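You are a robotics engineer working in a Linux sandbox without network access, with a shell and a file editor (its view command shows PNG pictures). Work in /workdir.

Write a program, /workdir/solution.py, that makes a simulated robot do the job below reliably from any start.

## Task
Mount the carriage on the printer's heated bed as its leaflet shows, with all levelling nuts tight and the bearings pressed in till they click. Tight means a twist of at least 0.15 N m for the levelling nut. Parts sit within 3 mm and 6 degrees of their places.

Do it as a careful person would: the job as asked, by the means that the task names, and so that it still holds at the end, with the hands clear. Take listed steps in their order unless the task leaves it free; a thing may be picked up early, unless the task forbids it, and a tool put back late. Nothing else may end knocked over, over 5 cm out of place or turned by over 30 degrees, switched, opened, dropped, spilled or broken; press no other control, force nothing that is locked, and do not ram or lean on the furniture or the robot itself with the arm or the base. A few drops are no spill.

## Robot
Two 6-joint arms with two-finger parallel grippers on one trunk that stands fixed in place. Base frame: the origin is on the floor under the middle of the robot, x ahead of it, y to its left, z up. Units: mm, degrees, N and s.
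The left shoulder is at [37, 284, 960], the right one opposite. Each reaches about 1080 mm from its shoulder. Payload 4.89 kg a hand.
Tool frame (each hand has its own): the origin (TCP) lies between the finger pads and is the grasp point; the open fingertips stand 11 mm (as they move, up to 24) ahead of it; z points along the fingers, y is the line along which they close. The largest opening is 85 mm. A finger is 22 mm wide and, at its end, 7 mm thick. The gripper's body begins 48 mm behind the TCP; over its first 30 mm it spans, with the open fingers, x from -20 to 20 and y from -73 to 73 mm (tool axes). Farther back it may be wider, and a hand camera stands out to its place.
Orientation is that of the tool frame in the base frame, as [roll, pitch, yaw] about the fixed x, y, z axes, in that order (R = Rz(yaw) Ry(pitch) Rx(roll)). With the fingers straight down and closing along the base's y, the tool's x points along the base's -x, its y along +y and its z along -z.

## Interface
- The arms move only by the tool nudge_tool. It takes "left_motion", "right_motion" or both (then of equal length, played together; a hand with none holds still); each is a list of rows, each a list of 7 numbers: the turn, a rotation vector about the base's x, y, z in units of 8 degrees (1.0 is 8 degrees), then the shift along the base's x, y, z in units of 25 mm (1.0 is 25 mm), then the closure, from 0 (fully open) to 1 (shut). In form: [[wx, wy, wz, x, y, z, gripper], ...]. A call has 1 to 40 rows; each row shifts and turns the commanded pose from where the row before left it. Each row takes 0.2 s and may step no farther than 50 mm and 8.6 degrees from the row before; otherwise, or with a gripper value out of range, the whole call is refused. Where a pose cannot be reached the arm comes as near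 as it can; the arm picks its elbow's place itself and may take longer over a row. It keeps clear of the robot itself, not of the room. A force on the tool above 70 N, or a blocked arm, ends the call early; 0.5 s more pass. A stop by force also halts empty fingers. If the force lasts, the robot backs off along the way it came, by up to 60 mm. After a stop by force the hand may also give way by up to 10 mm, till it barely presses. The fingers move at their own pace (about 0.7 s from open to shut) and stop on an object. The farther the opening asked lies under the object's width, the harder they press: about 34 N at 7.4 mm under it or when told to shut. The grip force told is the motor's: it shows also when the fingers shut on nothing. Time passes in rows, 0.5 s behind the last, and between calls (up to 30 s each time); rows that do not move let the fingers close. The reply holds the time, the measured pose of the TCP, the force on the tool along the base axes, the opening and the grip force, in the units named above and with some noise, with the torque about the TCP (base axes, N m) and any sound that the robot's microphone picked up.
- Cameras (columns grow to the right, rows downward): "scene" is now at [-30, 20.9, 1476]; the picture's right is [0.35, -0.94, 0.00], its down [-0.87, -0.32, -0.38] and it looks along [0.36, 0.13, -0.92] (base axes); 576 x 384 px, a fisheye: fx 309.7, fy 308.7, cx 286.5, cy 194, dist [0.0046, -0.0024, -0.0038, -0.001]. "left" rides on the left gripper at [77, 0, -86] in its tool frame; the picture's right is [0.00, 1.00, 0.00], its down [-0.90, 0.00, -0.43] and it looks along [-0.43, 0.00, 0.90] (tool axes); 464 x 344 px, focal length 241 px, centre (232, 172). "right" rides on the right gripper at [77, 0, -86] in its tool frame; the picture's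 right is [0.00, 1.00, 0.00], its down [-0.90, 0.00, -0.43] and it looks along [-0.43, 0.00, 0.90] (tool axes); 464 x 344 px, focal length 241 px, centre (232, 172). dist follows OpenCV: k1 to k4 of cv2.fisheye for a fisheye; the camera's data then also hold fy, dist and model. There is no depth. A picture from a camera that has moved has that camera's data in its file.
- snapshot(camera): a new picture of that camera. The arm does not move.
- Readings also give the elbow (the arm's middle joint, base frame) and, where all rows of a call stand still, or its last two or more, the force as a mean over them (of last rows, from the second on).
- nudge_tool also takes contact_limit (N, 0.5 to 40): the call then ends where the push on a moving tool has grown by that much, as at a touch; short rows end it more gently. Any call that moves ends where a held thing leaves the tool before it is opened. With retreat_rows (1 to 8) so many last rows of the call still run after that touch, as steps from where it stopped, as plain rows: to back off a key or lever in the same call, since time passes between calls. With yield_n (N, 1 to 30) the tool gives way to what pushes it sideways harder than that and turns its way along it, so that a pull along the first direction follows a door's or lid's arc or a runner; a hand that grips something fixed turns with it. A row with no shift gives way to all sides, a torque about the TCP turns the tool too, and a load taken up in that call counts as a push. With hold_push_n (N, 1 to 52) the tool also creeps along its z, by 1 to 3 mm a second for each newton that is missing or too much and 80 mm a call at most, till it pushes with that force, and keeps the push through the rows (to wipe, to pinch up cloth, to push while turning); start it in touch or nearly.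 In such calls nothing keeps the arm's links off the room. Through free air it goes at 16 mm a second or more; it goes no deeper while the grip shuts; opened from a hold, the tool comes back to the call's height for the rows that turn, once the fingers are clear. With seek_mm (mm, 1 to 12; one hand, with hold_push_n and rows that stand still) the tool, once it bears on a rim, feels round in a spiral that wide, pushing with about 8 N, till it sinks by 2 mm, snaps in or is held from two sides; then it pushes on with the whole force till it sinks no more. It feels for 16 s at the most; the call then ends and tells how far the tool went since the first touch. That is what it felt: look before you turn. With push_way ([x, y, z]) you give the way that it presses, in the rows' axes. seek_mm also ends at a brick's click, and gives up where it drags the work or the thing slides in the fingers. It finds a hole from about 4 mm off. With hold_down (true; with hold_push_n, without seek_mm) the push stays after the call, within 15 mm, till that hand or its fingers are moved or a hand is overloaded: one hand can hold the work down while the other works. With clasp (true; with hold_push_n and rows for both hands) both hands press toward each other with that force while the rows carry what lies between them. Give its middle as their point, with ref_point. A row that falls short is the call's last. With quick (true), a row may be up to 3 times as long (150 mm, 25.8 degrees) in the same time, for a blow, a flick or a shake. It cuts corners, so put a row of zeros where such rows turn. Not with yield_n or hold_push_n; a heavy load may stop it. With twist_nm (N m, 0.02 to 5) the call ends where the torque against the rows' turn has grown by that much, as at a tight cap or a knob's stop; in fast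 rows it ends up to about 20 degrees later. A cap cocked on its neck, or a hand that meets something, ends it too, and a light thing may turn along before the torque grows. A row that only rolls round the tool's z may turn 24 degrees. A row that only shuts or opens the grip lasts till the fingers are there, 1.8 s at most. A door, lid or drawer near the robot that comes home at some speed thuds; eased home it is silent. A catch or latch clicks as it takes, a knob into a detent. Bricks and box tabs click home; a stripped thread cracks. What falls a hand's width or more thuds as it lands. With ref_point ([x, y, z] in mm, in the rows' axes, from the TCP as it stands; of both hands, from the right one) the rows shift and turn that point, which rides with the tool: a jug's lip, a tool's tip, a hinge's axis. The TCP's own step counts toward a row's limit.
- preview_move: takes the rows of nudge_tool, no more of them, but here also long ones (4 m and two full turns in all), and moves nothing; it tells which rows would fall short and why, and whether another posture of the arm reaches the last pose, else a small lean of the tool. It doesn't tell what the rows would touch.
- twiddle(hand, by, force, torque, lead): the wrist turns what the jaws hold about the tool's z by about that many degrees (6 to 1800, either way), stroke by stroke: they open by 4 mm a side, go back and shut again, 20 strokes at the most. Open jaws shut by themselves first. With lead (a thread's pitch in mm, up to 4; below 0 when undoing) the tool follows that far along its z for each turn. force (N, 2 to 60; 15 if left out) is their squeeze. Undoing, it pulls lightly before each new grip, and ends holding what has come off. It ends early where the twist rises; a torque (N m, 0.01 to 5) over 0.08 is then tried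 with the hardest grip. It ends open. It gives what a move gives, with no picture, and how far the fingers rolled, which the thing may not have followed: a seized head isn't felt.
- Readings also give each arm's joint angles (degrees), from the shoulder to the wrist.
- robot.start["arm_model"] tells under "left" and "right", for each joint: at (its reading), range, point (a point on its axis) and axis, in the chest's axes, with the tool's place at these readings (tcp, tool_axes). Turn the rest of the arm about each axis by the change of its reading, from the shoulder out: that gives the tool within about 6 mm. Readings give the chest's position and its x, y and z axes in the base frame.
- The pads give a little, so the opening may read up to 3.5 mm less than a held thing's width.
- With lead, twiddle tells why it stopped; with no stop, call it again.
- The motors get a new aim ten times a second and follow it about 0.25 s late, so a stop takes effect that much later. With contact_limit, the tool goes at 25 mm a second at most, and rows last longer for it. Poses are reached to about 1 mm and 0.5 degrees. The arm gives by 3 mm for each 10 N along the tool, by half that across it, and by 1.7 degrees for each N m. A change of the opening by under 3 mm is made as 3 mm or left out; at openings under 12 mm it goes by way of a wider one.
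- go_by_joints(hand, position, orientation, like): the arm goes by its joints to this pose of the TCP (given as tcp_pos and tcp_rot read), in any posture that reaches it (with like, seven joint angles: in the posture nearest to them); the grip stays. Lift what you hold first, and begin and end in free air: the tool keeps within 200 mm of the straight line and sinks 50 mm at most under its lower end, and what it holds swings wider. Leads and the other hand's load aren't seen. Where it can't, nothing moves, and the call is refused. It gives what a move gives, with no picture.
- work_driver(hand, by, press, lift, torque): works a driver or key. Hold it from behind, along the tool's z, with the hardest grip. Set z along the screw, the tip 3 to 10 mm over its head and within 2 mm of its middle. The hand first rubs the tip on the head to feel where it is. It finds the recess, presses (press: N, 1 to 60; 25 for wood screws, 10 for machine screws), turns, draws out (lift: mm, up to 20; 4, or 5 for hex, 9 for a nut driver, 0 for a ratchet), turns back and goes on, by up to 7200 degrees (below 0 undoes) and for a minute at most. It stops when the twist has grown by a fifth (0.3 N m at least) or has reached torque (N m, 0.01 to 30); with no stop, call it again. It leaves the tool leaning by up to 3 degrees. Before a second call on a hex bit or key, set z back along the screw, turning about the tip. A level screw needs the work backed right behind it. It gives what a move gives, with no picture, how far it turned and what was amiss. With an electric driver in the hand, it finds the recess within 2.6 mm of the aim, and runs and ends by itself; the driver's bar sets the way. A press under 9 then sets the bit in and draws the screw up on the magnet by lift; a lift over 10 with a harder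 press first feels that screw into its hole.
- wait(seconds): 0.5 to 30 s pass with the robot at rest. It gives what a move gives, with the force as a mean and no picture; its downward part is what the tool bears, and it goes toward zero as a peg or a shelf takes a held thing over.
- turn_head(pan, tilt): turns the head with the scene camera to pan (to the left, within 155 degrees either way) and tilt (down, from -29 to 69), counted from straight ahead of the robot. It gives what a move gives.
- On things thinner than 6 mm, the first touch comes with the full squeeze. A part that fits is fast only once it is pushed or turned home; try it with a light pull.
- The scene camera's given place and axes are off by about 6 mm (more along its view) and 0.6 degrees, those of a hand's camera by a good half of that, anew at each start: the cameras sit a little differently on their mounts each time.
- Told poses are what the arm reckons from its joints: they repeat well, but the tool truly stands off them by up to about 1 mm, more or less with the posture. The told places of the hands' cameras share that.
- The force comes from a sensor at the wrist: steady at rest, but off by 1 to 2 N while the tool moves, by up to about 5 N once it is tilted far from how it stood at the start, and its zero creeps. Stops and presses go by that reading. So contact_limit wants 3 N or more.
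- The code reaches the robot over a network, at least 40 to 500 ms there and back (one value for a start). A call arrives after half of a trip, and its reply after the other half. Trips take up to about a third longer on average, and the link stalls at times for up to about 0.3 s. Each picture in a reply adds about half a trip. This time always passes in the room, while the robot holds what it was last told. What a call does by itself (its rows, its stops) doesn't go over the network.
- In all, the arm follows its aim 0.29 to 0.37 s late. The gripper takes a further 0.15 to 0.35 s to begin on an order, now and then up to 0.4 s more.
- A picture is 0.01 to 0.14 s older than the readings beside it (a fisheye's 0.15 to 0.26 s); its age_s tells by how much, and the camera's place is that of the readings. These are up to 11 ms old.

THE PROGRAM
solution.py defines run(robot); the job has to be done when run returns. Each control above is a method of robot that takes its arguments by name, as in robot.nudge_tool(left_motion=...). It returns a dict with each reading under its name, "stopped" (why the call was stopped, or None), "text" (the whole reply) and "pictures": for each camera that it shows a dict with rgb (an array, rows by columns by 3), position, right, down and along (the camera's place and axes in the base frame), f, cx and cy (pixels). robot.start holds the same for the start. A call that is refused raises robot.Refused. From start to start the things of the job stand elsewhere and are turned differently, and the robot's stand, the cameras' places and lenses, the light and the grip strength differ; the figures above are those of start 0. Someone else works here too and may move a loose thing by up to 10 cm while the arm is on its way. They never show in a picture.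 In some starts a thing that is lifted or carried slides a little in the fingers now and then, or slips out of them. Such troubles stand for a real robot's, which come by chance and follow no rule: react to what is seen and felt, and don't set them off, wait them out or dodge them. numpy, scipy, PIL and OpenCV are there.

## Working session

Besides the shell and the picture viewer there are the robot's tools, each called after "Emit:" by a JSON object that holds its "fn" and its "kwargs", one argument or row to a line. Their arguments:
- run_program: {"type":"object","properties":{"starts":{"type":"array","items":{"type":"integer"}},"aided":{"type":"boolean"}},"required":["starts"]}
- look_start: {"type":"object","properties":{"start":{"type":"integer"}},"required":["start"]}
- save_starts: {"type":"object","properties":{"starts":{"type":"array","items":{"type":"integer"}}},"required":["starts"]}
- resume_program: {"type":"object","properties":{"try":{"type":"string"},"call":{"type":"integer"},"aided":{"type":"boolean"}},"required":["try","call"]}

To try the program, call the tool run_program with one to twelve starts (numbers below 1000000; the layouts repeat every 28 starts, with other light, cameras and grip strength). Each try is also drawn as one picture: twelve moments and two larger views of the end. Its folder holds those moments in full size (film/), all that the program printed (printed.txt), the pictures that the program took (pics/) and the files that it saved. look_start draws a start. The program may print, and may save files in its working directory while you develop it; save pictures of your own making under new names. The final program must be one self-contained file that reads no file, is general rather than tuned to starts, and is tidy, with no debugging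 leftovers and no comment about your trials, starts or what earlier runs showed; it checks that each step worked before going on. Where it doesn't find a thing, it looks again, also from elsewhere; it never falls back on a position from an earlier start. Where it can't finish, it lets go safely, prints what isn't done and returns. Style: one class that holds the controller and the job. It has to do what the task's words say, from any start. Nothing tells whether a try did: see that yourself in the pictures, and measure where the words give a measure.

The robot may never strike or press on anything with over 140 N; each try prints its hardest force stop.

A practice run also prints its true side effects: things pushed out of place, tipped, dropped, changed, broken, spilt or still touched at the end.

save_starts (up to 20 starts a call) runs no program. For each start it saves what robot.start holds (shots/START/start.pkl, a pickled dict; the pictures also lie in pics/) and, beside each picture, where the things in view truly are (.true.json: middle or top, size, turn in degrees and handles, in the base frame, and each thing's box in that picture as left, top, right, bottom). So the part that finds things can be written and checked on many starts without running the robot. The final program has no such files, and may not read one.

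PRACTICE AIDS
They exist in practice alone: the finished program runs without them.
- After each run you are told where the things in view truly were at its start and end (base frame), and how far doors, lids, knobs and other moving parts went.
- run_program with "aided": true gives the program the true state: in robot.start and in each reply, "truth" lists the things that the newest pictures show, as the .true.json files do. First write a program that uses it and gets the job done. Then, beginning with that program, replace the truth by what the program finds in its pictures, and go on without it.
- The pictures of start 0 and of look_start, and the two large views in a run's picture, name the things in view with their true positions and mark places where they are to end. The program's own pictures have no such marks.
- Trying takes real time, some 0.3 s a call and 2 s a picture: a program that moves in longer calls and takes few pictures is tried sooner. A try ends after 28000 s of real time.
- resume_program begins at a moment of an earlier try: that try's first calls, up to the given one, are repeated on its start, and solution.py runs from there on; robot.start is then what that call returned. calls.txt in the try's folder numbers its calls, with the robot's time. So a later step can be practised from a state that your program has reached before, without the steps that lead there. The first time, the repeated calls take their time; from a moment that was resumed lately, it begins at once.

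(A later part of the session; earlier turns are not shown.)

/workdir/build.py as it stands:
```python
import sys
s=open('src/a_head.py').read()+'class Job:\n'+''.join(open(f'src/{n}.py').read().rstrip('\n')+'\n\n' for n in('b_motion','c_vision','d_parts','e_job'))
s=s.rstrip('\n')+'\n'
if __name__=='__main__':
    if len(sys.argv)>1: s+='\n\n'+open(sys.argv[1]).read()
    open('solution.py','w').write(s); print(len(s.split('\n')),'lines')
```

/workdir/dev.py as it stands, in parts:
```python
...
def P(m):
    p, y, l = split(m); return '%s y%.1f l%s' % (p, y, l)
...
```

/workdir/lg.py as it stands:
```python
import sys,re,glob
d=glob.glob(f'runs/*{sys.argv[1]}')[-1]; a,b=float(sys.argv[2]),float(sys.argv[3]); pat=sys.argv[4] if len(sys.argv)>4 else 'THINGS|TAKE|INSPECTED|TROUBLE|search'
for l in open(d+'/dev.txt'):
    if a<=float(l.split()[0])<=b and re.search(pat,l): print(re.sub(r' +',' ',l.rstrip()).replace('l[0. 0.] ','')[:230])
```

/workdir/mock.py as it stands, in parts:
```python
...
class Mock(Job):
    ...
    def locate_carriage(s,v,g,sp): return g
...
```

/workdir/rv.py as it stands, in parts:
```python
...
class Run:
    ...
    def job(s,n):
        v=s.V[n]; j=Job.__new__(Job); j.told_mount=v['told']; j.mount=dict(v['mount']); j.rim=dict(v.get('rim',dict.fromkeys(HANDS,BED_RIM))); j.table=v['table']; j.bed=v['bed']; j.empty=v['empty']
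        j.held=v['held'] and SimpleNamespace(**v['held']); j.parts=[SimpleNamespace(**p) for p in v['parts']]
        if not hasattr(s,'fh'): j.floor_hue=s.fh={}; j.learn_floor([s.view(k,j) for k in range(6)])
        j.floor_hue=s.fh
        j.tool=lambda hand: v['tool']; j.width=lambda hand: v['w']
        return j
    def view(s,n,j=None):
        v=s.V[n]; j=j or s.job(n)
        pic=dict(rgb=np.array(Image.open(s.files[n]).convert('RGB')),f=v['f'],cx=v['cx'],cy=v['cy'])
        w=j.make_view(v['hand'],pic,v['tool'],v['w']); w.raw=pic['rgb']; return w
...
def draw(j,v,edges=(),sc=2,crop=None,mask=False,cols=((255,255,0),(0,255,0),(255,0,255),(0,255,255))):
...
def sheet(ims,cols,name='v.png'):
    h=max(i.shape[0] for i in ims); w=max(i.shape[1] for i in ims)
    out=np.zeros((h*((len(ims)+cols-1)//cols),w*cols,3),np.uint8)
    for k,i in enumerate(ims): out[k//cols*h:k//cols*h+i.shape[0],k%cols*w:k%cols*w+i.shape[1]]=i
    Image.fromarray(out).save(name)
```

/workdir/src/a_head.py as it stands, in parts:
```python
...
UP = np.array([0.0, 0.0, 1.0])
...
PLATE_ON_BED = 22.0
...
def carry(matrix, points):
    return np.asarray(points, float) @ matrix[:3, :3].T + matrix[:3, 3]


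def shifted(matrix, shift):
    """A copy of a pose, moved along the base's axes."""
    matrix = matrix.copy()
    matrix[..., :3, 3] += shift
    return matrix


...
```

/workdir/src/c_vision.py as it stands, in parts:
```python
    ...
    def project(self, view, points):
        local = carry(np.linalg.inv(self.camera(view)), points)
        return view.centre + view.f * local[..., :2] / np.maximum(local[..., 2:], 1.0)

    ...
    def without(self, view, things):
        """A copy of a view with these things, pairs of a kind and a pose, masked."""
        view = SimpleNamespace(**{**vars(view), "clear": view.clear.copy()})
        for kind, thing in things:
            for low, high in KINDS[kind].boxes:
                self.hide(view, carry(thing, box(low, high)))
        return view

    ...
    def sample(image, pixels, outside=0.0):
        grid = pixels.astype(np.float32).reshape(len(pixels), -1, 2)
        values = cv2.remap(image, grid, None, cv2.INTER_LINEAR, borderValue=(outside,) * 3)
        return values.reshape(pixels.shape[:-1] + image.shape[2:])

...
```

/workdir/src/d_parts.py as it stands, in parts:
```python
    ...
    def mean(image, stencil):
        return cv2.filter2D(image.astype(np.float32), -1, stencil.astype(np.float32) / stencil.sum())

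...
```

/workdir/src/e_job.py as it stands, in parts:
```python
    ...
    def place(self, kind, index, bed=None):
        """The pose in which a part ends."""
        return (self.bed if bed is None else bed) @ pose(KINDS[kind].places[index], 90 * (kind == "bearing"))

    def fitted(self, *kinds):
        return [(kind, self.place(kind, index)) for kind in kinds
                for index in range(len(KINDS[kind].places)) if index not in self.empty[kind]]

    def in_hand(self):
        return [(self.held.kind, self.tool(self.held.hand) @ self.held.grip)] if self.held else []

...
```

Emit:
{"fn": "run_program", "kwargs": {
  "starts": [129,130,131,132,133,134,135,136,137,138,139,140]
}}

```text
start 129: the program ran to its end; ended at 1258 s after 666 calls; force stops 0; side effects: none; picture: runs/029_start129/film.png
truly, at the start (base frame, mm): heated bed middle [805.0, 50.0, 759.0], turned -90.0 degrees; bed carriage middle [863.0, 323.0, 763.0], turned -79.0 degrees; silicone spacer middle [669.0, 178.0, 749.0], turned 51.0 degrees; silicone spacer middle [682.0, 108.0, 749.0], turned -74.0 degrees; silicone spacer middle [649.0, 360.0, 749.0], turned -59.0 degrees; silicone spacer middle [651.0, 277.0, 749.0], turned 145.0 degrees; levelling nut middle [671.0, -20.0, 747.0], turned -167.0 degrees; linear bearing middle [962.0, -23.0, 747.0], turned 62.0 degrees; levelling nut middle [648.0, -87.0, 747.0], turned -146.0 degrees; linear bearing middle [792.0, -93.0, 747.0], turned 29.0 degrees; levelling nut middle [762.0, -225.0, 747.0], turned -153.0 degrees; linear bearing middle [980.0, -174.0, 747.0], turned 51.0 degrees; levelling nut middle [725.0, -140.0, 747.0], turned 48.0 degrees; linear bearing middle [676.0, -237.0, 747.0],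 turned -49.0 degrees; carriage rest middle [810.0, 279.0, 746.0], turned 9.0 degrees; red lead middle [680.0, -367.0, 742.0]
truly, at the end (base frame, mm): heated bed middle [806.0, 48.0, 759.0], turned -91.0 degrees; bed carriage middle [805.0, 48.0, 774.0], turned -91.0 degrees; silicone spacer middle [873.0, 127.0, 754.0], turned -19.0 degrees; silicone spacer middle [739.0, -31.0, 754.0], turned -110.0 degrees; silicone spacer middle [741.0, 129.0, 754.0], turned 146.0 degrees; levelling nut middle [873.0, 127.0, 774.0], turned 56.0 degrees; linear bearing middle [837.0, 21.0, 775.0], turned 90.0 degrees; levelling nut middle [739.0, -31.0, 774.0], turned 169.0 degrees; linear bearing middle [773.0, 75.0, 775.0], turned 88.0 degrees; levelling nut middle [871.0, -33.0, 774.0], turned -60.0 degrees; linear bearing middle [773.0, 21.0, 775.0], turned 89.0 degrees; levelling nut middle [741.0, 129.0, 774.0], turned 34.0 degrees; linear bearing middle [837.0, 75.0, 775.0], turned -91.0 degrees; red plug middle [657.0, -482.0, 746.0], turned -180.0 degrees; red lead middle [680.0, -367.0, 742.0]; yellow plug middle [657.0, -577.0, 746.0], turned 0.0 degrees
Looking again: the fingers did not meet the bed
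Looking again: the fingers did not meet the bed
Looking again: the fingers did not meet the bed
Looking again: the fingers did not meet the bed
The carriage is mounted.
Rs Ls Ls Ls Lc Rn 0.06 0.23 Ln 0.24 Ln 0.25 Rn 0.24 0.26 0.25 0.24 0.27 Lb Lb Rb~10 Lb Rb~20 Lb sim 1258 real 1916

start 130: the program ran to its end; ended at 1383 s after 597 calls; force stops 0; side effects: none; picture: runs/029_start130/film.png
truly, at the start (base frame, mm): heated bed middle [873.0, -56.0, 759.0], turned -175.0 degrees; bed carriage middle [858.0, 181.0, 763.0], turned 13.0 degrees; silicone spacer middle [711.0, 164.0, 749.0], turned -157.0 degrees; silicone spacer middle [705.0, 260.0, 749.0], turned -92.0 degrees; silicone spacer middle [692.0, 48.0, 749.0], turned 30.0 degrees; silicone spacer middle [704.0, 90.0, 749.0], turned 8.0 degrees; levelling nut middle [701.0, -98.0, 747.0], turned -175.0 degrees; linear bearing middle [826.0, -326.0, 747.0], turned -73.0 degrees; levelling nut middle [742.0, -234.0, 747.0], turned -116.0 degrees; linear bearing middle [1000.0, -193.0, 747.0], turned 14.0 degrees; levelling nut middle [679.0, -236.0, 747.0], turned 168.0 degrees; linear bearing middle [721.0, -174.0, 747.0], turned 59.0 degrees; levelling nut middle [770.0, -345.0, 747.0], turned 16.0 degrees; linear bearing middle [835.0, -212.0, 747.0], turned 97.0 degrees; red lead middle [730.0, -467.0, 742.0]; carriage rest middle [858.0, 181.0, 746.0], turned 13.0 degrees
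truly, at the end (base frame, mm): heated bed middle [802.0, -25.0, 759.0], turned -177.0 degrees; bed carriage middle [802.0, -25.0, 774.0], turned 3.0 degrees; silicone spacer middle [726.0, -95.0, 754.0], turned -140.0 degrees; silicone spacer middle [719.0, 37.0, 754.0], turned 27.0 degrees; levelling nut middle [719.0, 37.0, 774.0], turned 140.0 degrees; levelling nut middle [726.0, -95.0, 774.0], turned -168.0 degrees; levelling nut middle [879.0, 45.0, 774.0], turned 46.0 degrees; linear bearing middle [828.0, 8.0, 775.0], turned 3.0 degrees; levelling nut middle [886.0, -87.0, 774.0], turned 157.0 degrees; linear bearing middle [774.0, 6.0, 775.0], turned 2.0 degrees
The carriage is mounted.
Ls~0 Ln~0 PULL-72,32 Ls Rs Ls Ls Lc Ln 0.29 Rn 0.21 Ln 0.24 Rn 0.23 0.26 0.23 0.26 0.24 Lb Rb Rb Rb~15 Rb sim 1383 real 2071

start 131: the program ran to its end; ended at 1347 s after 619 calls; force stops 0; side effects: none; picture: runs/029_start131/film.png
truly, at the start (base frame, mm): heated bed middle [767.0, -17.0, 759.0], turned -90.0 degrees; bed carriage middle [814.0, 223.0, 763.0], turned 122.0 degrees; silicone spacer middle [617.0, -96.0, 749.0], turned -149.0 degrees; silicone spacer middle [641.0, 256.0, 749.0], turned -38.0 degrees; silicone spacer middle [614.0, 316.0, 749.0], turned 108.0 degrees; silicone spacer middle [652.0, 157.0, 749.0], turned -54.0 degrees; levelling nut middle [896.0, 22.0, 747.0], turned -91.0 degrees; linear bearing middle [639.0, -143.0, 747.0], turned -93.0 degrees; levelling nut middle [634.0, 30.0, 747.0], turned 100.0 degrees; linear bearing middle [962.0, -228.0, 747.0], turned 89.0 degrees; levelling nut middle [759.0, -263.0, 747.0], turned -53.0 degrees; linear bearing middle [894.0, -81.0, 747.0], turned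 -123.0 degrees; levelling nut middle [679.0, -254.0, 747.0], turned -163.0 degrees; linear bearing middle [698.0, -208.0, 747.0], turned 172.0 degrees; carriage rest middle [784.0, 237.0, 746.0], turned -33.0 degrees; red lead middle [680.0, -417.0, 742.0]
truly, at the end (base frame, mm): heated bed middle [769.0, -16.0, 759.0], turned -91.0 degrees; bed carriage middle [769.0, -16.0, 774.0], turned 89.0 degrees; silicone spacer middle [704.0, 65.0, 754.0], turned -123.0 degrees; silicone spacer middle [834.0, -97.0, 754.0], turned -27.0 degrees; levelling nut middle [702.0, -95.0, 774.0], turned -111.0 degrees; linear bearing middle [737.0, 12.0, 775.0], turned -91.0 degrees; levelling nut middle [834.0, -96.0, 774.0], turned 165.0 degrees; levelling nut middle [836.0, 64.0, 774.0], turned -169.0 degrees; linear bearing middle [736.0, -42.0, 775.0], turned -91.0 degrees; levelling nut middle [704.0, 65.0, 774.0], turned 22.0 degrees; red lead middle [680.0, -417.0, 742.0]; red plug middle [657.0, -532.0, 746.0], turned -180.0 degrees
The carriage is mounted.
Rs Ls Ls Ls Lc Rn 0.27 Ln Rn~0 Ln 0.24 Rn 0.27 Ln~5 Rn 0.28 0.23 0.26 0.23 0.23 Rb Rb Rb Rb~10 Rb sim 1346 real 2063

start 132: the program ran to its end; ended at 1475 s after 741 calls; force stops 0; side effects: none; picture: runs/029_start132/film.png
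truly, at the start (base frame, mm): heated bed middle [855.0, -50.0, 759.0], turned -90.0 degrees; bed carriage middle [840.0, 179.0, 763.0], turned -6.0 degrees; silicone spacer middle [707.0, 82.0, 749.0], turned 18.0 degrees; silicone spacer middle [711.0, 16.0, 749.0], turned -114.0 degrees; silicone spacer middle [713.0, 273.0, 749.0], turned -48.0 degrees; silicone spacer middle [680.0, -156.0, 749.0], turned 140.0 degrees; levelling nut middle [774.0, -358.0, 747.0], turned 42.0 degrees; linear bearing middle [969.0, -311.0, 747.0], turned -84.0 degrees; levelling nut middle [976.0, -202.0, 747.0], turned 47.0 degrees; linear bearing middle [675.0, -331.0, 747.0], turned 34.0 degrees; levelling nut middle [717.0, -100.0, 747.0], turned 178.0 degrees; linear bearing middle [705.0, -216.0, 747.0], turned 2.0 degrees; levelling nut middle [686.0, -271.0, 747.0], turned -96.0 degrees; linear bearing middle [810.0, -258.0, 752.0], turned 55.0 degrees; carriage rest middle [840.0, 179.0, 746.0], turned -6.0 degrees; red lead middle [730.0, -467.0, 742.0]
truly, at the end (base frame, mm): heated bed middle [798.0, -60.0, 759.0], turned -91.0 degrees; bed carriage middle [799.0, -60.0, 774.0], turned -91.0 degrees; silicone spacer middle [733.0, 21.0, 754.0], turned 157.0 degrees; silicone spacer middle [730.0, -139.0, 754.0], turned -89.0 degrees; levelling nut middle [733.0, 21.0, 774.0], turned 35.0 degrees; levelling nut middle [731.0, -139.0, 774.0], turned 60.0 degrees; levelling nut middle [863.0, -140.0, 774.0], turned -109.0 degrees; levelling nut middle [865.0, 20.0, 774.0], turned 157.0 degrees; linear bearing middle [766.0, -86.0, 775.0], turned 89.0 degrees
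t143 Looking again: the fingers did not close on the spacer
t1328 Looking again: the bearing does not go onto its place
The carriage is mounted.
Rs~0 ! Ln~0 PULL-60,-12 Rs Ls Rs Ls Lc Rn 0.23 Rn~0 Ln 0.21 Rn 0.23 Rn~10 Rn 0.26 0.23 0.24 0.31 0.27 Rb Rb Rb ! Rb Rb~5 Rb sim 1475 real 2403

start 133: the program ran to its end; ended at 1263 s after 584 calls; force stops 0; side effects: none; picture: runs/029_start133/film.png
truly, at the start (base frame, mm): heated bed middle [805.0, 115.0, 759.0], turned -88.0 degrees; bed carriage middle [817.0, 327.0, 763.0], turned -5.0 degrees; silicone spacer middle [635.0, 162.0, 749.0], turned 90.0 degrees; silicone spacer middle [649.0, 89.0, 749.0], turned -23.0 degrees; silicone spacer middle [690.0, 432.0, 749.0], turned -96.0 degrees; silicone spacer middle [737.0, -42.0, 749.0], turned 77.0 degrees; levelling nut middle [643.0, -175.0, 747.0], turned -160.0 degrees; linear bearing middle [960.0, -150.0, 747.0], turned -17.0 degrees; levelling nut middle [746.0, -127.0, 747.0], turned 71.0 degrees; linear bearing middle [908.0, -186.0, 747.0], turned 159.0 degrees; levelling nut middle [668.0, -81.0, 747.0], turned 32.0 degrees; linear bearing middle [951.0, -16.0, 747.0], turned 152.0 degrees; levelling nut middle [655.0, 13.0, 747.0], turned -176.0 degrees; linear bearing middle [694.0, -130.0, 747.0], turned 6.0 degrees; red lead middle [680.0, -317.0, 742.0]; red plug middle [657.0, -432.0, 746.0], turned -180.0 degrees
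truly, at the end (base frame, mm): heated bed middle [806.0, 114.0, 759.0], turned -89.0 degrees; bed carriage middle [806.0, 115.0, 774.0], turned -89.0 degrees; silicone spacer middle [874.0, 36.0, 754.0], turned 168.0 degrees; silicone spacer middle [742.0, 33.0, 754.0], turned -66.0 degrees; levelling nut middle [738.0, 192.0, 774.0], turned 144.0 degrees; levelling nut middle [870.0, 195.0, 774.0], turned -60.0 degrees; linear bearing middle [838.0, 142.0, 775.0], turned -89.0 degrees; levelling nut middle [742.0, 32.0, 774.0], turned 109.0 degrees; linear bearing middle [775.0, 87.0, 775.0], turned 91.0 degrees; levelling nut middle [874.0, 36.0, 774.0], turned -80.0 degrees; linear bearing middle [839.0, 88.0, 775.0], turned 91.0 degrees; red plug middle [657.0, -432.0, 746.0], turned -180.0 degrees; yellow plug middle [657.0, -527.0, 746.0], turned 0.0 degrees; red lead middle [680.0, -317.0, 742.0]; red plug middle [703.0, -432.0, 746.0], turned 180.0 degrees
The carriage is mounted.
Ls Ls Ls Ls~10 Ls Lc Ln 0.22 Ln 0.25 Ln 0.24 Ln 0.25 0.31 0.26 0.25 0.26 Lb Rb~0 Lb Rb~25 Rb Rb~20 Rb sim 1263 real 1936

start 134: the program ran to its end; ended at 1271 s after 589 calls; force stops 0; side effects: none; picture: runs/029_start134/film.png
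truly, at the start (base frame, mm): heated bed middle [790.0, -101.0, 759.0], turned -94.0 degrees; bed carriage middle [851.0, 121.0, 763.0], turned 171.0 degrees; silicone spacer middle [934.0, -34.0, 749.0], turned 141.0 degrees; silicone spacer middle [656.0, -146.0, 749.0], turned -1.0 degrees; silicone spacer middle [690.0, 35.0, 749.0], turned 124.0 degrees; silicone spacer middle [728.0, -280.0, 749.0], turned 170.0 degrees; levelling nut middle [927.0, -188.0, 747.0], turned 73.0 degrees; linear bearing middle [731.0, -390.0, 747.0], turned -95.0 degrees; levelling nut middle [684.0, -312.0, 747.0], turned -12.0 degrees; linear bearing middle [636.0, -100.0, 747.0], turned 49.0 degrees; levelling nut middle [1020.0, -296.0, 747.0], turned -7.0 degrees; linear bearing middle [783.0, -306.0, 747.0], turned -20.0 degrees; levelling nut middle [653.0, -246.0, 747.0], turned 66.0 degrees; linear bearing middle [784.0, -251.0, 747.0], turned -85.0 degrees; red lead middle [680.0, -517.0, 742.0]; red plug middle [657.0, -632.0, 746.0], turned -180.0 degrees
truly, at the end (base frame, mm): heated bed middle [792.0, -101.0, 759.0], turned -94.0 degrees; bed carriage middle [792.0, -102.0, 774.0], turned 86.0 degrees; silicone spacer middle [721.0, -176.0, 754.0], turned -160.0 degrees; silicone spacer middle [732.0, -15.0, 754.0], turned 50.0 degrees; levelling nut middle [852.0, -186.0, 774.0], turned 165.0 degrees; linear bearing middle [822.0, -131.0, 775.0], turned -95.0 degrees; levelling nut middle [864.0, -26.0, 774.0], turned -149.0 degrees; linear bearing middle [762.0, -72.0, 775.0], turned 86.0 degrees; levelling nut middle [720.0, -176.0, 774.0], turned 4.0 degrees; levelling nut middle [732.0, -16.0, 774.0], turned 28.0 degrees; linear bearing middle [826.0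, -77.0, 775.0], turned -94.0 degrees; red lead middle [680.0, -517.0, 742.0]
t237 Looking again: the fingers did not close on the spacer
The carriage is mounted.
Rs Rs Rs Rs~10 ! Rs~15 Rs Lc Rn 0.22 Rn 0.21 Ln 0.24 Rn~20 Rn 0.23 0.27 0.24 0.25 0.25 Rb Rb Lb Rb sim 1271 real 2020

start 135: the program ran to its end; ended at 1071 s after 547 calls; force stops 0; side effects: none; picture: runs/029_start135/film.png
truly, at the start (base frame, mm): heated bed middle [721.0, -88.0, 759.0], turned -126.0 degrees; bed carriage middle [518.0, 117.0, 763.0], turned -20.0 degrees; silicone spacer middle [499.0, -77.0, 749.0], turned 164.0 degrees; silicone spacer middle [434.0, 7.0, 749.0], turned -26.0 degrees; silicone spacer middle [561.0, -41.0, 749.0], turned 97.0 degrees; silicone spacer middle [626.0, 28.0, 749.0], turned -149.0 degrees; linear bearing middle [872.0, -39.0, 747.0], turned -28.0 degrees; levelling nut middle [760.0, -349.0, 747.0], turned -143.0 degrees; linear bearing middle [698.0, -291.0, 747.0], turned -172.0 degrees; levelling nut middle [788.0, -292.0, 747.0], turned -2.0 degrees; linear bearing middle [815.0, 46.0, 747.0], turned 97.0 degrees; levelling nut middle [647.0, -255.0, 747.0], turned 175.0 degrees; linear bearing middle [771.0, -233.0, 747.0], turned -166.0 degrees; carriage rest middle [540.0, 92.0, 746.0], turned 69.0 degrees; printer bed leaflet middle [864.0, 185.0, 873.0], turned -43.0 degrees; red lead middle [917.0, -450.0, 742.0]
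truly, at the end (base frame, mm): heated bed middle [721.0, -87.0, 759.0], turned -127.0 degrees; bed carriage middle [721.0, -88.0, 774.0], turned 53.0 degrees; silicone spacer middle [716.0, 17.0, 754.0], turned 58.0 degrees; silicone spacer middle [726.0, -190.0, 754.0], turned 98.0 degrees; silicone spacer middle [620.0, -112.0, 754.0], turned 127.0 degrees; levelling nut middle [821.0, -62.0, 774.0], turned 177.0 degrees; linear bearing middle [711.0, -47.0, 775.0], turned -127.0 degrees; levelling nut middle [726.0, -190.0, 774.0], turned 6.0 degrees; levelling nut middle [620.0, -111.0, 774.0], turned 46.0 degrees; linear bearing middle [763.0, -85.0, 775.0], turned -127.0 degrees; levelling nut middle [716.0, 17.0, 774.0], turned 55.0 degrees; linear bearing middle [679.0, -90.0, 775.0], turned -127.0 degrees
The carriage is mounted.
Ls Ls Ls Ls Lc Rn 0.23 Rn 0.26 Rn 0.23 Rn~15 Rn 0.26 0.24 0.25 0.28 0.26 Rb Rb Rb Rb sim 1071 real 1803

start 136: the program ran to its end; ended at 1103 s after 577 calls; force stops 0; side effects: none; picture: runs/029_start136/film.png
truly, at the start (base frame, mm): heated bed middle [805.0, 100.0, 759.0], turned -90.0 degrees; bed carriage middle [863.0, 340.0, 763.0], turned 11.0 degrees; silicone spacer middle [664.0, 178.0, 749.0], turned 146.0 degrees; silicone spacer middle [686.0, 375.0, 749.0], turned 112.0 degrees; silicone spacer middle [705.0, 255.0, 749.0], turned 77.0 degrees; silicone spacer middle [719.0, 295.0, 749.0], turned 58.0 degrees; levelling nut middle [941.0, 127.0, 747.0], turned -14.0 degrees; linear bearing middle [697.0, -81.0, 747.0], turned -160.0 degrees; levelling nut middle [947.0, -47.0, 747.0], turned 118.0 degrees; linear bearing middle [678.0, 19.0, 747.0], turned 167.0 degrees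; levelling nut middle [766.0, -106.0, 747.0], turned -138.0 degrees; linear bearing middle [628.0, -132.0, 747.0], turned 144.0 degrees; levelling nut middle [643.0, 80.0, 747.0], turned -172.0 degrees; linear bearing middle [791.0, -171.0, 747.0], turned 92.0 degrees; red lead middle [680.0, -317.0, 742.0]; blue lead middle [770.0, -317.0, 742.0]
truly, at the end (base frame, mm): heated bed middle [800.0, 108.0, 759.0], turned -90.0 degrees; bed carriage middle [801.0, 108.0, 774.0], turned -91.0 degrees; silicone spacer middle [866.0, 27.0, 754.0], turned -180.0 degrees; silicone spacer middle [734.0, 28.0, 754.0], turned -157.0 degrees; levelling nut middle [735.0, 188.0, 774.0], turned -81.0 degrees; linear bearing middle [833.0, 80.0, 775.0], turned -90.0 degrees; levelling nut middle [734.0, 28.0, 774.0], turned 162.0 degrees; linear bearing middle [769.0, 81.0, 775.0], turned 89.0 degrees; levelling nut middle [867.0, 188.0, 774.0], turned 118.0 degrees; linear bearing middle [833.0, 134.0, 775.0], turned 90.0 degrees; levelling nut middle [866.0, 28.0, 774.0], turned -69.0 degrees; red plug middle [657.0, -432.0, 746.0], turned -180.0 degrees; yellow plug middle [657.0, -527.0, 746.0], turned 0.0 degrees; red lead middle [680.0, -317.0, 742.0]; red plug middle [703.0, -432.0, 746.0], turned 180.0 degrees
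The carriage is mounted.
Ls Ls Ls Ls Lc Ln 0.24 Ln 0.27 Ln~5 Ln 0.23 PULL-8,8 Rn~15 Ln 0.27 0.30 0.25 0.27 0.25 Lb Lb Rb Rb sim 1103 real 1763

start 137: the program ran to its end; ended at 1755 s after 762 calls; force stops 0; side effects: none; picture: runs/029_start137/film.png
truly, at the start (base frame, mm): heated bed middle [625.0, -68.0, 759.0], turned -45.0 degrees; bed carriage middle [467.0, 130.0, 763.0], turned 48.0 degrees; silicone spacer middle [408.0, -71.0, 749.0], turned 131.0 degrees; silicone spacer middle [545.0, -228.0, 749.0], turned 141.0 degrees; silicone spacer middle [479.0, -111.0, 749.0], turned -32.0 degrees; levelling nut middle [806.0, -290.0, 747.0], turned 24.0 degrees; linear bearing middle [725.0, -269.0, 747.0], turned -104.0 degrees; levelling nut middle [633.0, -281.0, 747.0], turned 26.0 degrees; linear bearing middle [900.0, -221.0, 747.0], turned 112.0 degrees; levelling nut middle [945.0, -133.0, 747.0], turned -61.0 degrees; linear bearing middle [740.0, 39.0, 747.0], turned -176.0 degrees; levelling nut middle [830.0, -30.0, 747.0], turned 68.0 degrees; linear bearing middle [762.0, -442.0, 747.0], turned -73.0 degrees; printer bed leaflet middle [901.0, 127.0, 873.0], turned -44.0 degrees
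truly, at the end (base frame, mm): heated bed middle [625.0, -67.0, 759.0], turned -46.0 degrees; bed carriage middle [625.0, -67.0, 774.0], turned -46.0 degrees; silicone spacer middle [632.0, -171.0, 754.0], turned -102.0 degrees; silicone spacer middle [727.0, -79.0, 754.0], turned -33.0 degrees; silicone spacer middle [521.0, -56.0, 754.0], turned 13.0 degrees; silicone spacer middle [616.0, 36.0, 754.0], turned -116.0 degrees; levelling nut middle [728.0, -79.0, 774.0], turned 135.0 degrees; linear bearing middle [583.0, -70.0, 775.0], turned -46.0 degrees; levelling nut middle [633.0, -170.0, 774.0], turned 53.0 degrees; linear bearing middle [629.0, -25.0, 775.0], turned -46.0 degrees; levelling nut middle [616.0, 36.0, 774.0], turned 169.0 degrees; linear bearing middle [621.0, -108.0, 775.0], turned -46.0 degrees; levelling nut middle [521.0, -56.0, 774.0], turned 20.0 degrees; linear bearing middle [667.0, -64.0, 775.0], turned 135.0 degrees; carriage rest middle [467.0, 131.0, 746.0], turned 48.0 degrees
t472 Looking again: the fingers did not close on the nut
t1382 Looking again: the hand met something beside the part
t1515 Looking again: there is no bearing where one was seen
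t1595 Looking again: there is no bearing where one was seen
The carriage is mounted.
Ls Ls Rs Ls~5 Rs Rc Rn ! Rn 0.24 Rn 0.29 Rn 0.25 Rn~5 Rn 0.24 0.27 0.30 0.26 0.24 Rb Lb Rb ! Rb Lb^180 ! Rb^180 ! Rb~20 Rb sim 1755 real 2630

start 138: the program ran to its end; ended at 1233 s after 628 calls; force stops 0; side effects: none; picture: runs/029_start138/film.png
truly, at the start (base frame, mm): heated bed middle [860.0, -92.0, 759.0], turned -84.0 degrees; bed carriage middle [837.0, 176.0, 763.0], turned 89.0 degrees; silicone spacer middle [680.0, 54.0, 749.0], turned 113.0 degrees; silicone spacer middle [722.0, 53.0, 749.0], turned -115.0 degrees; silicone spacer middle [689.0, -297.0, 749.0], turned 151.0 degrees; silicone spacer middle [991.0, -83.0, 749.0], turned -16.0 degrees; levelling nut middle [717.0, -154.0, 747.0], turned 140.0 degrees; linear bearing middle [818.0, -250.0, 747.0], turned -70.0 degrees; levelling nut middle [879.0, -379.0, 747.0], turned -90.0 degrees; linear bearing middle [815.0, -411.0, 747.0], turned 5.0 degrees; levelling nut middle [774.0, -347.0, 747.0], turned 151.0 degrees; linear bearing middle [1003.0, -227.0, 747.0], turned 63.0 degrees; levelling nut middle [755.0, -285.0, 747.0], turned 59.0 degrees; linear bearing middle [908.0, -232.0, 751.0], turned -20.0 degrees; carriage rest middle [867.0, 166.0, 746.0], turned 0.0 degrees; red lead middle [730.0, -517.0, 742.0]
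truly, at the end (base frame, mm): heated bed middle [806.0, -67.0, 759.0], turned -83.0 degrees; bed carriage middle [806.0, -67.0, 774.0], turned 96.0 degrees; silicone spacer middle [881.0, -139.0, 754.0], turned -102.0 degrees; silicone spacer middle [730.0, 5.0, 754.0], turned -156.0 degrees; levelling nut middle [881.0, -139.0, 774.0], turned -133.0 degrees; levelling nut middle [731.0, 4.0, 774.0], turned -139.0 degrees; levelling nut middle [862.0, 20.0, 774.0], turned 44.0 degrees; levelling nut middle [750.0, -155.0, 774.0], turned 24.0 degrees
The carriage is mounted.
Ln~0 PULL-56,24 Rs Ls Rs Rs~20 Rs Lc Rn 0.23 Rn~0 Ln 0.24 Rn 0.23 Rn 0.22 0.23 0.23 0.23 0.24 Rb Rb Rb Rb~15 Rb sim 1233 real 1956

start 139: the program ran to its end; ended at 1312 s after 666 calls; force stops 0; side effects: none; picture: runs/029_start139/film.png
truly, at the start (base frame, mm): heated bed middle [804.0, 111.0, 759.0], turned -92.0 degrees; bed carriage middle [844.0, 362.0, 763.0], turned -77.0 degrees; silicone spacer middle [635.0, 246.0, 749.0], turned -60.0 degrees; silicone spacer middle [678.0, 140.0, 749.0], turned 67.0 degrees; silicone spacer middle [621.0, -63.0, 749.0], turned -151.0 degrees; silicone spacer middle [642.0, 54.0, 749.0], turned -99.0 degrees; levelling nut middle [749.0, -110.0, 747.0], turned -129.0 degrees; linear bearing middle [961.0, 175.0, 747.0], turned -68.0 degrees; levelling nut middle [675.0, -30.0, 747.0], turned 170.0 degrees; linear bearing middle [745.0, -49.0, 747.0], turned -164.0 degrees; levelling nut middle [950.0, -205.0, 747.0], turned -151.0 degrees; linear bearing middle [773.0, -213.0, 747.0], turned 174.0 degrees; levelling nut middle [945.0, -73.0, 747.0], turned -121.0 degrees; linear bearing middle [676.0,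 -170.0, 747.0], turned -137.0 degrees; carriage rest middle [842.0, 348.0, 746.0], turned 13.0 degrees; red lead middle [680.0, -317.0, 742.0]
truly, at the end (base frame, mm): heated bed middle [806.0, 111.0, 759.0], turned -92.0 degrees; bed carriage middle [806.0, 111.0, 774.0], turned -92.0 degrees; silicone spacer middle [744.0, 193.0, 754.0], turned 34.0 degrees; silicone spacer middle [737.0, 33.0, 754.0], turned -102.0 degrees; levelling nut middle [744.0, 193.0, 774.0], turned 172.0 degrees; linear bearing middle [773.0, 85.0, 775.0], turned -92.0 degrees; levelling nut middle [869.0, 28.0, 774.0], turned 46.0 degrees; linear bearing middle [839.0, 136.0, 775.0], turned -92.0 degrees; levelling nut middle [876.0, 188.0, 774.0], turned 90.0 degrees; linear bearing middle [775.0, 139.0, 775.0], turned 88.0 degrees; levelling nut middle [737.0, 33.0, 774.0], turned -77.0 degrees; linear bearing middle [837.0, 82.0, 775.0], turned -91.0 degrees; red plug middle [657.0, -432.0, 746.0], turned -180.0 degrees; yellow plug middle [657.0, -527.0, 746.0], turned 0.0 degrees; red lead middle [680.0, -317.0, 742.0]; red plug middle [703.0, -432.0, 746.0], turned 180.0 degrees
t136 Looking again: stopped in row 8 (left hand): the held thing left the tool; the commanded pose is now the measured one
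t501 Looking again: the nut slid in the fingers
t870 Looking again: stopped in row 2 (right hand): the held thing left the tool; the commanded pose is now the measured one
The carriage is mounted.
Ls Ls ! Ls Ls Rs Lc Ln 0.23 Ln ! Ln 0.22 Rn~5 Ln 0.26 Rn~10 ! Rn 0.25 0.25 0.25 0.26 0.25 Lb Lb Rb Lb~10 Lb sim 1312 real 1997

start 140: the program ran to its end; ended at 1231 s after 558 calls; force stops 0; side effects: none; picture: runs/029_start140/film.png
truly, at the start (base frame, mm): heated bed middle [827.0, 11.0, 759.0], turned -87.0 degrees; bed carriage middle [833.0, 268.0, 763.0], turned 4.0 degrees; silicone spacer middle [706.0, -27.0, 749.0], turned -150.0 degrees; silicone spacer middle [638.0, 201.0, 749.0], turned -64.0 degrees; silicone spacer middle [696.0, 113.0, 749.0], turned 33.0 degrees; silicone spacer middle [710.0, -280.0, 749.0], turned 37.0 degrees; levelling nut middle [675.0, -89.0, 747.0], turned 10.0 degrees; linear bearing middle [646.0, -190.0, 747.0], turned 7.0 degrees; levelling nut middle [723.0, -229.0, 747.0], turned 131.0 degrees; linear bearing middle [625.0, -293.0, 747.0], turned 160.0 degrees; levelling nut middle [785.0, -171.0, 747.0], turned 105.0 degrees; linear bearing middle [790.0, -221.0, 747.0], turned 13.0 degrees; levelling nut middle [885.0, -299.0, 747.0], turned 125.0 degrees; linear bearing middle [907.0, -132.0, 747.0], turned -88.0 degrees; red lead middle [680.0, -417.0, 742.0]; blue lead middle [770.0, -417.0, 742.0]
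truly, at the end (base frame, mm): heated bed middle [815.0, 4.0, 759.0], turned -89.0 degrees; bed carriage middle [815.0, 4.0, 774.0], turned -89.0 degrees; silicone spacer middle [748.0, 82.0, 754.0], turned -14.0 degrees; levelling nut middle [883.0, -75.0, 774.0], turned 84.0 degrees; linear bearing middle [784.0, -24.0, 775.0], turned 91.0 degrees; levelling nut middle [879.0, 85.0, 774.0], turned -8.0 degrees; linear bearing middle [783.0, 30.0, 775.0], turned 92.0 degrees; levelling nut middle [751.0, -78.0, 774.0], turned 166.0 degrees; linear bearing middle [847.0, 32.0, 775.0], turned -90.0 degrees; levelling nut middle [747.0, 82.0, 774.0], turned 128.0 degrees; red lead middle [680.0, -417.0, 742.0]; red plug middle [657.0, -532.0, 746.0], turned -180.0 degrees
The carriage is mounted.
PULL-12,-8 Rs Ls Rs Ls Lc Rn 0.23 Rn~0 Ln 0.32 Rn 0.23 Rn 0.25 0.28 0.31 0.26 0.27 Rb Lb Rb Rb sim 1231 real 1922
```

```bash
cd /workdir; ls runs/029_start138/film | tail -4; python3 lg.py 029_start129 0 110 'feel|fit ' | cut -c1-200 | head -12; echo; python3 lg.py 029_start132 1200 1335 'TAKE|search|fit fit_part|INSPECTED|feel<reach' | cut -c1-200| tail -9; echo;  python3 lg.py 029_start137 1350 1700 'THINGS|TAKE|search|fit fit_part|INSPECTED|feel<reach|TROUBLE' | cut -c1-200
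```

```text
08_759s.png
09_891s.png
10_1098s.png
11_1233s.png
30 . feel<touch_bed<survey l 13 {'contact_limit': 4.0} [800.6, 50.2, 797.7] [-180.0, -0.1, 162.5] w 0.0 F [-0.1, -0.2, -0.1] T [0.02, 0.0, -0.01]
35 . feel<touch_bed<survey l 20 {'contact_limit': 4.0} [800.7, 50.2, 769.9] [-180.0, -0.1, 162.5] w 0.0 F [-0.1, -0.8, 0.1] T [0.11, -0.02, 0.0]
67 . feel<touch_bed<survey l 13 {'contact_limit': 4.0} [799.1, 49.5, 799.0] [-179.7, -0.2, 162.6] w 0.0 F [-0.1, -0.2, 0.5] T [0.04, 0.0, -0.02]
72 . feel<touch_bed<survey l 20 {'contact_limit': 4.0} [799.5, 49.1, 768.9] [-179.7, -0.2, 162.6] w 0.0 F [0.4, -0.7, 0.6] T [0.1, 0.06, -0.01]
104 . feel<touch_bed<survey l 13 {'contact_limit': 4.0} [800.4, 49.8, 797.7] [180.0, 0.0, 162.9] w 0.0 F [0.2, -1.2, -0.1] T [0.17, 0.03, 0.0]
109 . feel<touch_bed<survey l 20 {'contact_limit': 4.0} [800.9, 50.2, 768.2] [180.0, 0.0, 162.9] w 0.0 F [0.0, -0.7, 0.3] T [0.1, 0.01, 0.0]

1207 . feel<reach_for<take r 8 {'contact_limit': 5} [705.0, -216.4, 768.0] [-179.9, 0.2, -89.0] w 38.0 F [-0.2, -0.8, -0.6] T [0.11, -0.06, -0.03]
1232 TAKE Rb [ 812. -258. 746.5] y156.0 cost 16
1240 search bearing 90 [ 813. -256.3 746.5] y-36.0 0.69
1240 search bearing 180 [ 797.6 -268.2 751. ] y156.0 0.17
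1240 fit fit_part<inspect<take from [ 813. -256.3 746.5] to [ 812.5 -256.8 747.1] y-33.5 share 0.55 hits 52
1240 fit fit_part<inspect<take from [ 813. -256.3 746.5] to [ 812.9 -256.9 746.5] y-33.9 share 0.56 hits 53
1240 INSPECTED bearing [ 812.9 -256.9 746.5] y-33.9 TILT 90
1246 . feel<reach_for<take r 9 {'contact_limit': 8} [813.1, -257.5, 795.7] [-179.9, -0.1, 145.7] w 38.0 F [-0.8, -0.9, -1.0] T [0.12, -0.13, -0.04]
1251 . feel<reach_for<take r 8 {'contact_limit': 5} [813.2, -257.1, 768.6] [-179.9, -0.1, 146.2] w 38.0 F [-0.5, -1.2, -0.6] T [0.16, -0.07, -0.03]

1354 TAKE Rb [ 900. -222. 747.] y24.0 cost 6
1372 search bearing 90 [ 900.3 -221. 747. ] y-162.0 0.76
1372 search bearing 180 [ 884.9 -224.5 751.5] y24.0 0.20
1372 fit fit_part<inspect<take from [ 900.3 -221. 747. ] to [ 900. -220.8 746.3] y-160.4 share 0.73 hits 70
1372 fit fit_part<inspect<take from [ 900.3 -221. 747. ] to [ 900. -221. 747.] y-161.9 share 0.67 hits 64
1372 INSPECTED bearing [ 900. -221. 747.] y-161.9 TILT 90
1378 . feel<reach_for<take r 9 {'contact_limit': 8} [901.1, -219.1, 795.7] [179.9, 0.4, -162.2] w 38.2 F [-0.8, -0.9, 0.8] T [0.12, -0.11, 0.01]
1382 . feel<reach_for<take r 8 {'contact_limit': 5} [900.2, -220.7, 791.8] [-179.7, -0.2, -161.7] w 38.2 F [-1.4, -0.2, 1.2] T [0.03, -0.18, -0.01] stopped in row 4 (right hand): the force on the tool
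1382 TROUBLE the hand met something beside the part
1412 THINGS bed [624.7 -66.6 744.5] y134.1 b[ 762 -444] b[ 900 -222]
1448 THINGS bed [624.7 -66.6 744.5] y134.1 b[ 764 -446] b[ 900 -222] b[390 174]?41 b[ 840 -322]?48
1448 TAKE Rb [ 764. -446. 747.] y12.0 cost 8
1463 search bearing 90 [ 760.8 -441.5 747. ] y18.0 0.70
1463 search bearing 180 [ 748.2 -445.7 751.5] y12.0 0.18
1463 fit fit_part<inspect<take from [ 760.8 -441.5 747. ] to [ 761.5 -441.4 746.3] y16.3 share 0.61 hits 58
1463 fit fit_part<inspect<take from [ 760.8 -441.5 747. ] to [ 761.4 -441.5 747. ] y14.6 share 0.64 hits 61
1463 INSPECTED bearing [ 761.4 -441.5 747. ] y14.6 TILT 90
1469 . feel<reach_for<take r 9 {'contact_limit': 8} [762.1, -442.4, 796.8] [179.8, -0.1, -165.7] w 38.5 F [-1.3, -0.8, 0.5] T [0.11, -0.18, -0.01]
1473 . feel<reach_for<take r 8 {'contact_limit': 5} [761.3, -441.3, 769.7] [-180.0, 0.3, -165.2] w 38.5 F [-1.4, -1.0, 0.7] T [0.15, -0.21, 0.0]
1499 TAKE Lb^180 [390. 174. 751.5] y0.0 cost 0
1515 search bearing 90 [374.9 174.3 747. ] y54.0 0.21
1515 search bearing 180 [402.9 165.9 751.5] y0.0 0.15
1515 TROUBLE there is no bearing where one was seen
1542 THINGS bed [624.8 -66.4 744.5] y134.1 b[ 900 -222]
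1580 THINGS bed [624.8 -66.4 744.5] y134.1 b[ 900 -222] b[386 168]?44 b[ 838 -322]?53
1580 TAKE Rb^180 [ 838. -322. 751.5] y0.0 cost 1
1595 search bearing 90 [ 857.9 -336.4 747. ] y54.0 0.33
1595 search bearing 180 [ 829.9 -302.1 751.5] y0.0 0.12
1595 TROUBLE there is no bearing where one was seen
1623 THINGS bed [624.7 -65.9 744.5] y134.1 b[ 900 -222]
1655 THINGS bed [624.7 -65.9 744.5] y134.1 b[ 900 -220] b[390 174]?27
1655 TAKE Rb~20 [ 900. -220. 747.] y12.0 cost 13
1668 search bearing 90 [ 900.3 -220.4 747. ] y24.0 0.80
1668 search bearing 180 [ 884.9 -238.6 751.5] y12.0 0.17
1668 fit fit_part<inspect<take from [ 900.3 -220.4 747. ] to [ 901. -220.4 746.5] y21.2 share 0.65 hits 63
1668 fit fit_part<inspect<take from [ 900.3 -220.4 747. ] to [ 900.7 -220.4 747. ] y21.4 share 0.66 hits 64
1668 INSPECTED bearing [ 900.7 -220.4 747. ] y21.4 TILT 90
1676 . feel<reach_for<take r 10 {'contact_limit': 8} [901.0, -220.8, 794.1] [180.0, -0.3, 111.3] w 29.2 F [-1.5, -0.5, 0.0] T [0.08, -0.22, -0.01]
1680 . feel<reach_for<take r 9 {'contact_limit': 5} [900.7, -220.7, 765.9] [180.0, -0.3, 111.3] w 29.2 F [-1.4, -0.6, 0.2] T [0.08, -0.2, -0.01]
1698 TAKE Rb [ 900.1 -117.9 747. ] y29.7 cost 0
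```

```bash
cd /workdir && python3 - <<'E'
from rv import *
R=Run('029_start137'); ns=[n for n,v in enumerate(R.V) if 1354<v['time']<1375]; print(ns)
ims=[draw(R.job(n),R.view(n),[np.array([[900,-221,747.]])],sc=1) for n in ns[:2]]
for s in (138,132):
    im=np.array(Image.open(f'runs/029_start{s}/film.png').convert('RGB')); print(im.shape)
sheet(ims,2)
E
python3 lg.py 029_start137 1376 1384 '\. ' | cut -c1-330; grep -h "stopped in row" runs/029_start137/dev.txt | grep "^1382" | cut -c150-400
```

```text
[73, 74]
(1000, 1280, 3)
(1000, 1280, 3)
1378 . feel<reach_for<take r 9 {'contact_limit': 8} [901.1, -219.1, 795.7] [179.9, 0.4, -162.2] w 38.2 F [-0.8, -0.9, 0.8] T [0.12, -0.11, 0.01]
1380 . settle<reach_for<take r 3 [899.8, -221.2, 796.1] [-179.9, -0.2, -161.7] w 38.2 F [-1.2, -0.7, 0.9] T [0.08, -0.16, 0.0]
1380 SETTLED [ 900. -221. 796.8] err [-0.2 -0.2]
1382 . feel<reach_for<take r 8 {'contact_limit': 5} [900.2, -220.7, 791.8] [-179.7, -0.2, -161.7] w 38.2 F [-1.4, -0.2, 1.2] T [0.03, -0.18, -0.01] stopped in row 4 (right hand): the force on the tool changed by as much as was ask
1384 . set_fingers<release<let_go r 2 [900.1, -220.8, 791.9] [-179.8, -0.2, -161.7] w 46.8 F [-1.2, -0.8, 0.7] T [0.12, -0.19, 0.0]
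 stopped in row 4 (right hand): the force on the tool changed by as much as was asked; the commanded pose now l 
```

View /workdir/v.png

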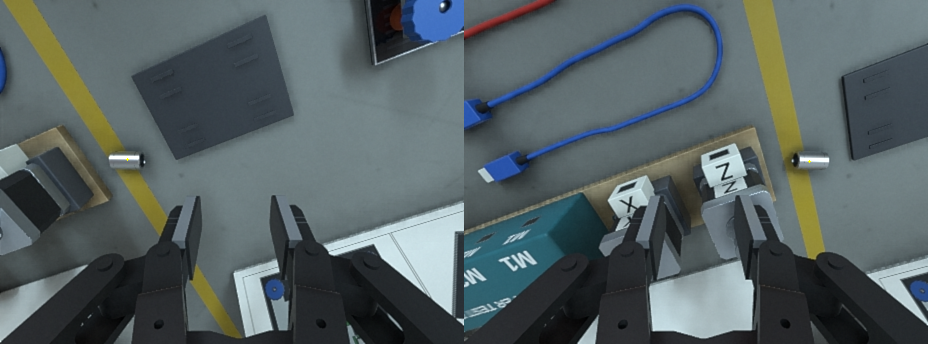

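View /workdir/runs/029_start138/film.png

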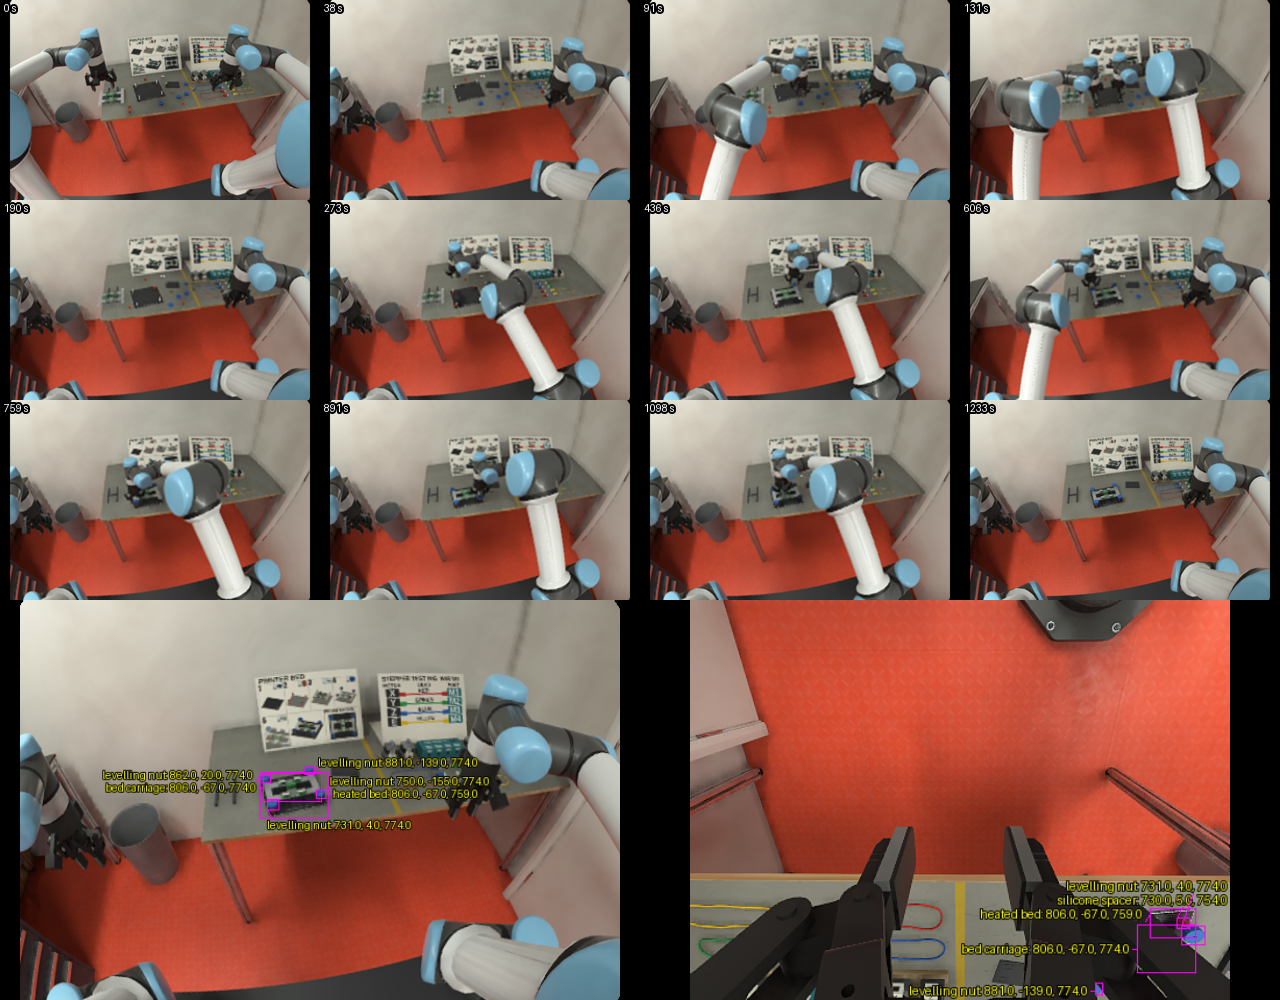

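```bash
cd /workdir && cat > t44.py <<'E'
from rv import *
ims=[]; F=[];E_=[]
for d in sorted(glob.glob('runs/029_*')+glob.glob('runs/026_*')):
    R=Run(d); ns=[n for n,v in enumerate(R.V) if v['tag'].startswith('aim') and v['held'] and v['held']['kind']=='bearing']
    for n in ns:
        j=R.job(n); v=R.view(n,j); w=j.without(v,j.fitted('nut','bearing')+j.in_hand()); v=j.without(v,j.in_hand())
        try: c=j.locate_carriage([w],j.place('carriage',0),(20,20,0,5,0,0))
        except RuntimeError: continue
        j.bed=shifted(c,-PLATE_ON_BED*UP); P=[]
        for i in range(4):
            pts=carry(j.place('bearing',i),[(x,y,6) for x in(-2,0,2) for y in range(-8,9,2)]); u=j.project(v,pts); P.append(pts)
            if j.sample(v.clear,u).all():
                r,g,b=j.sample(v.rgb,u)[:,0].T; (E_ if i in j.empty['bearing'] else F).append(np.mean(g>1.25*np.maximum(r,b)+4))
        if n==ns[-1] and len(ims)<2: ims.append(draw(j,v,P,sc=1))
print(len(F),np.percentile(F,[0,50,90,100]),len(E_),np.percentile(E_,[0,10,50,100])); sheet(ims,2)
E
timeout 550 python3 t44.py
```

```text
Traceback (most recent call last):
  File "/workdir/t44.py", line 13, in <module>
    r,g,b=j.sample(v.rgb,u)[:,0].T; (E_ if i in j.empty['bearing'] else F).append(np.mean(g>1.25*np.maximum(r,b)+4))
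    ^^^^^
ValueError: too many values to unpack (expected 3)
```

View /workdir/v.png

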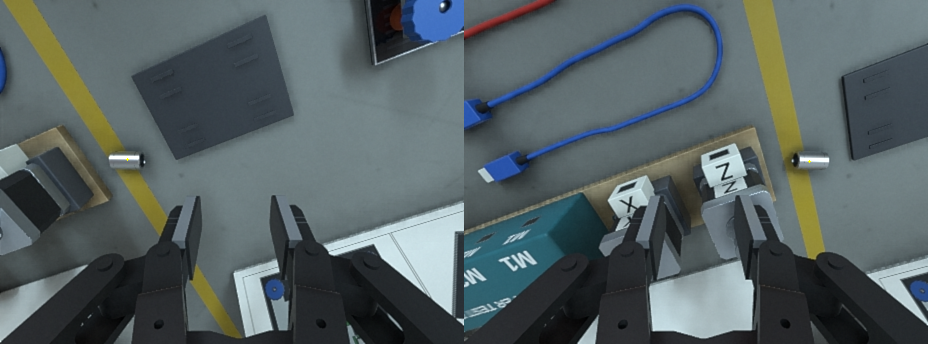

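```bash
cd /workdir && sed -i 's/j.sample(v.rgb,u)\[:,0\].T/j.sample(v.rgb,u).T/; s/draw(j,v,P,sc=1)/draw(j,v,sc=1)/' t44.py && timeout 570 python3 t44.py
```

```text
141 [0. 0. 0. 0.] 278 [0.   0.   0.33 1.  ]
```

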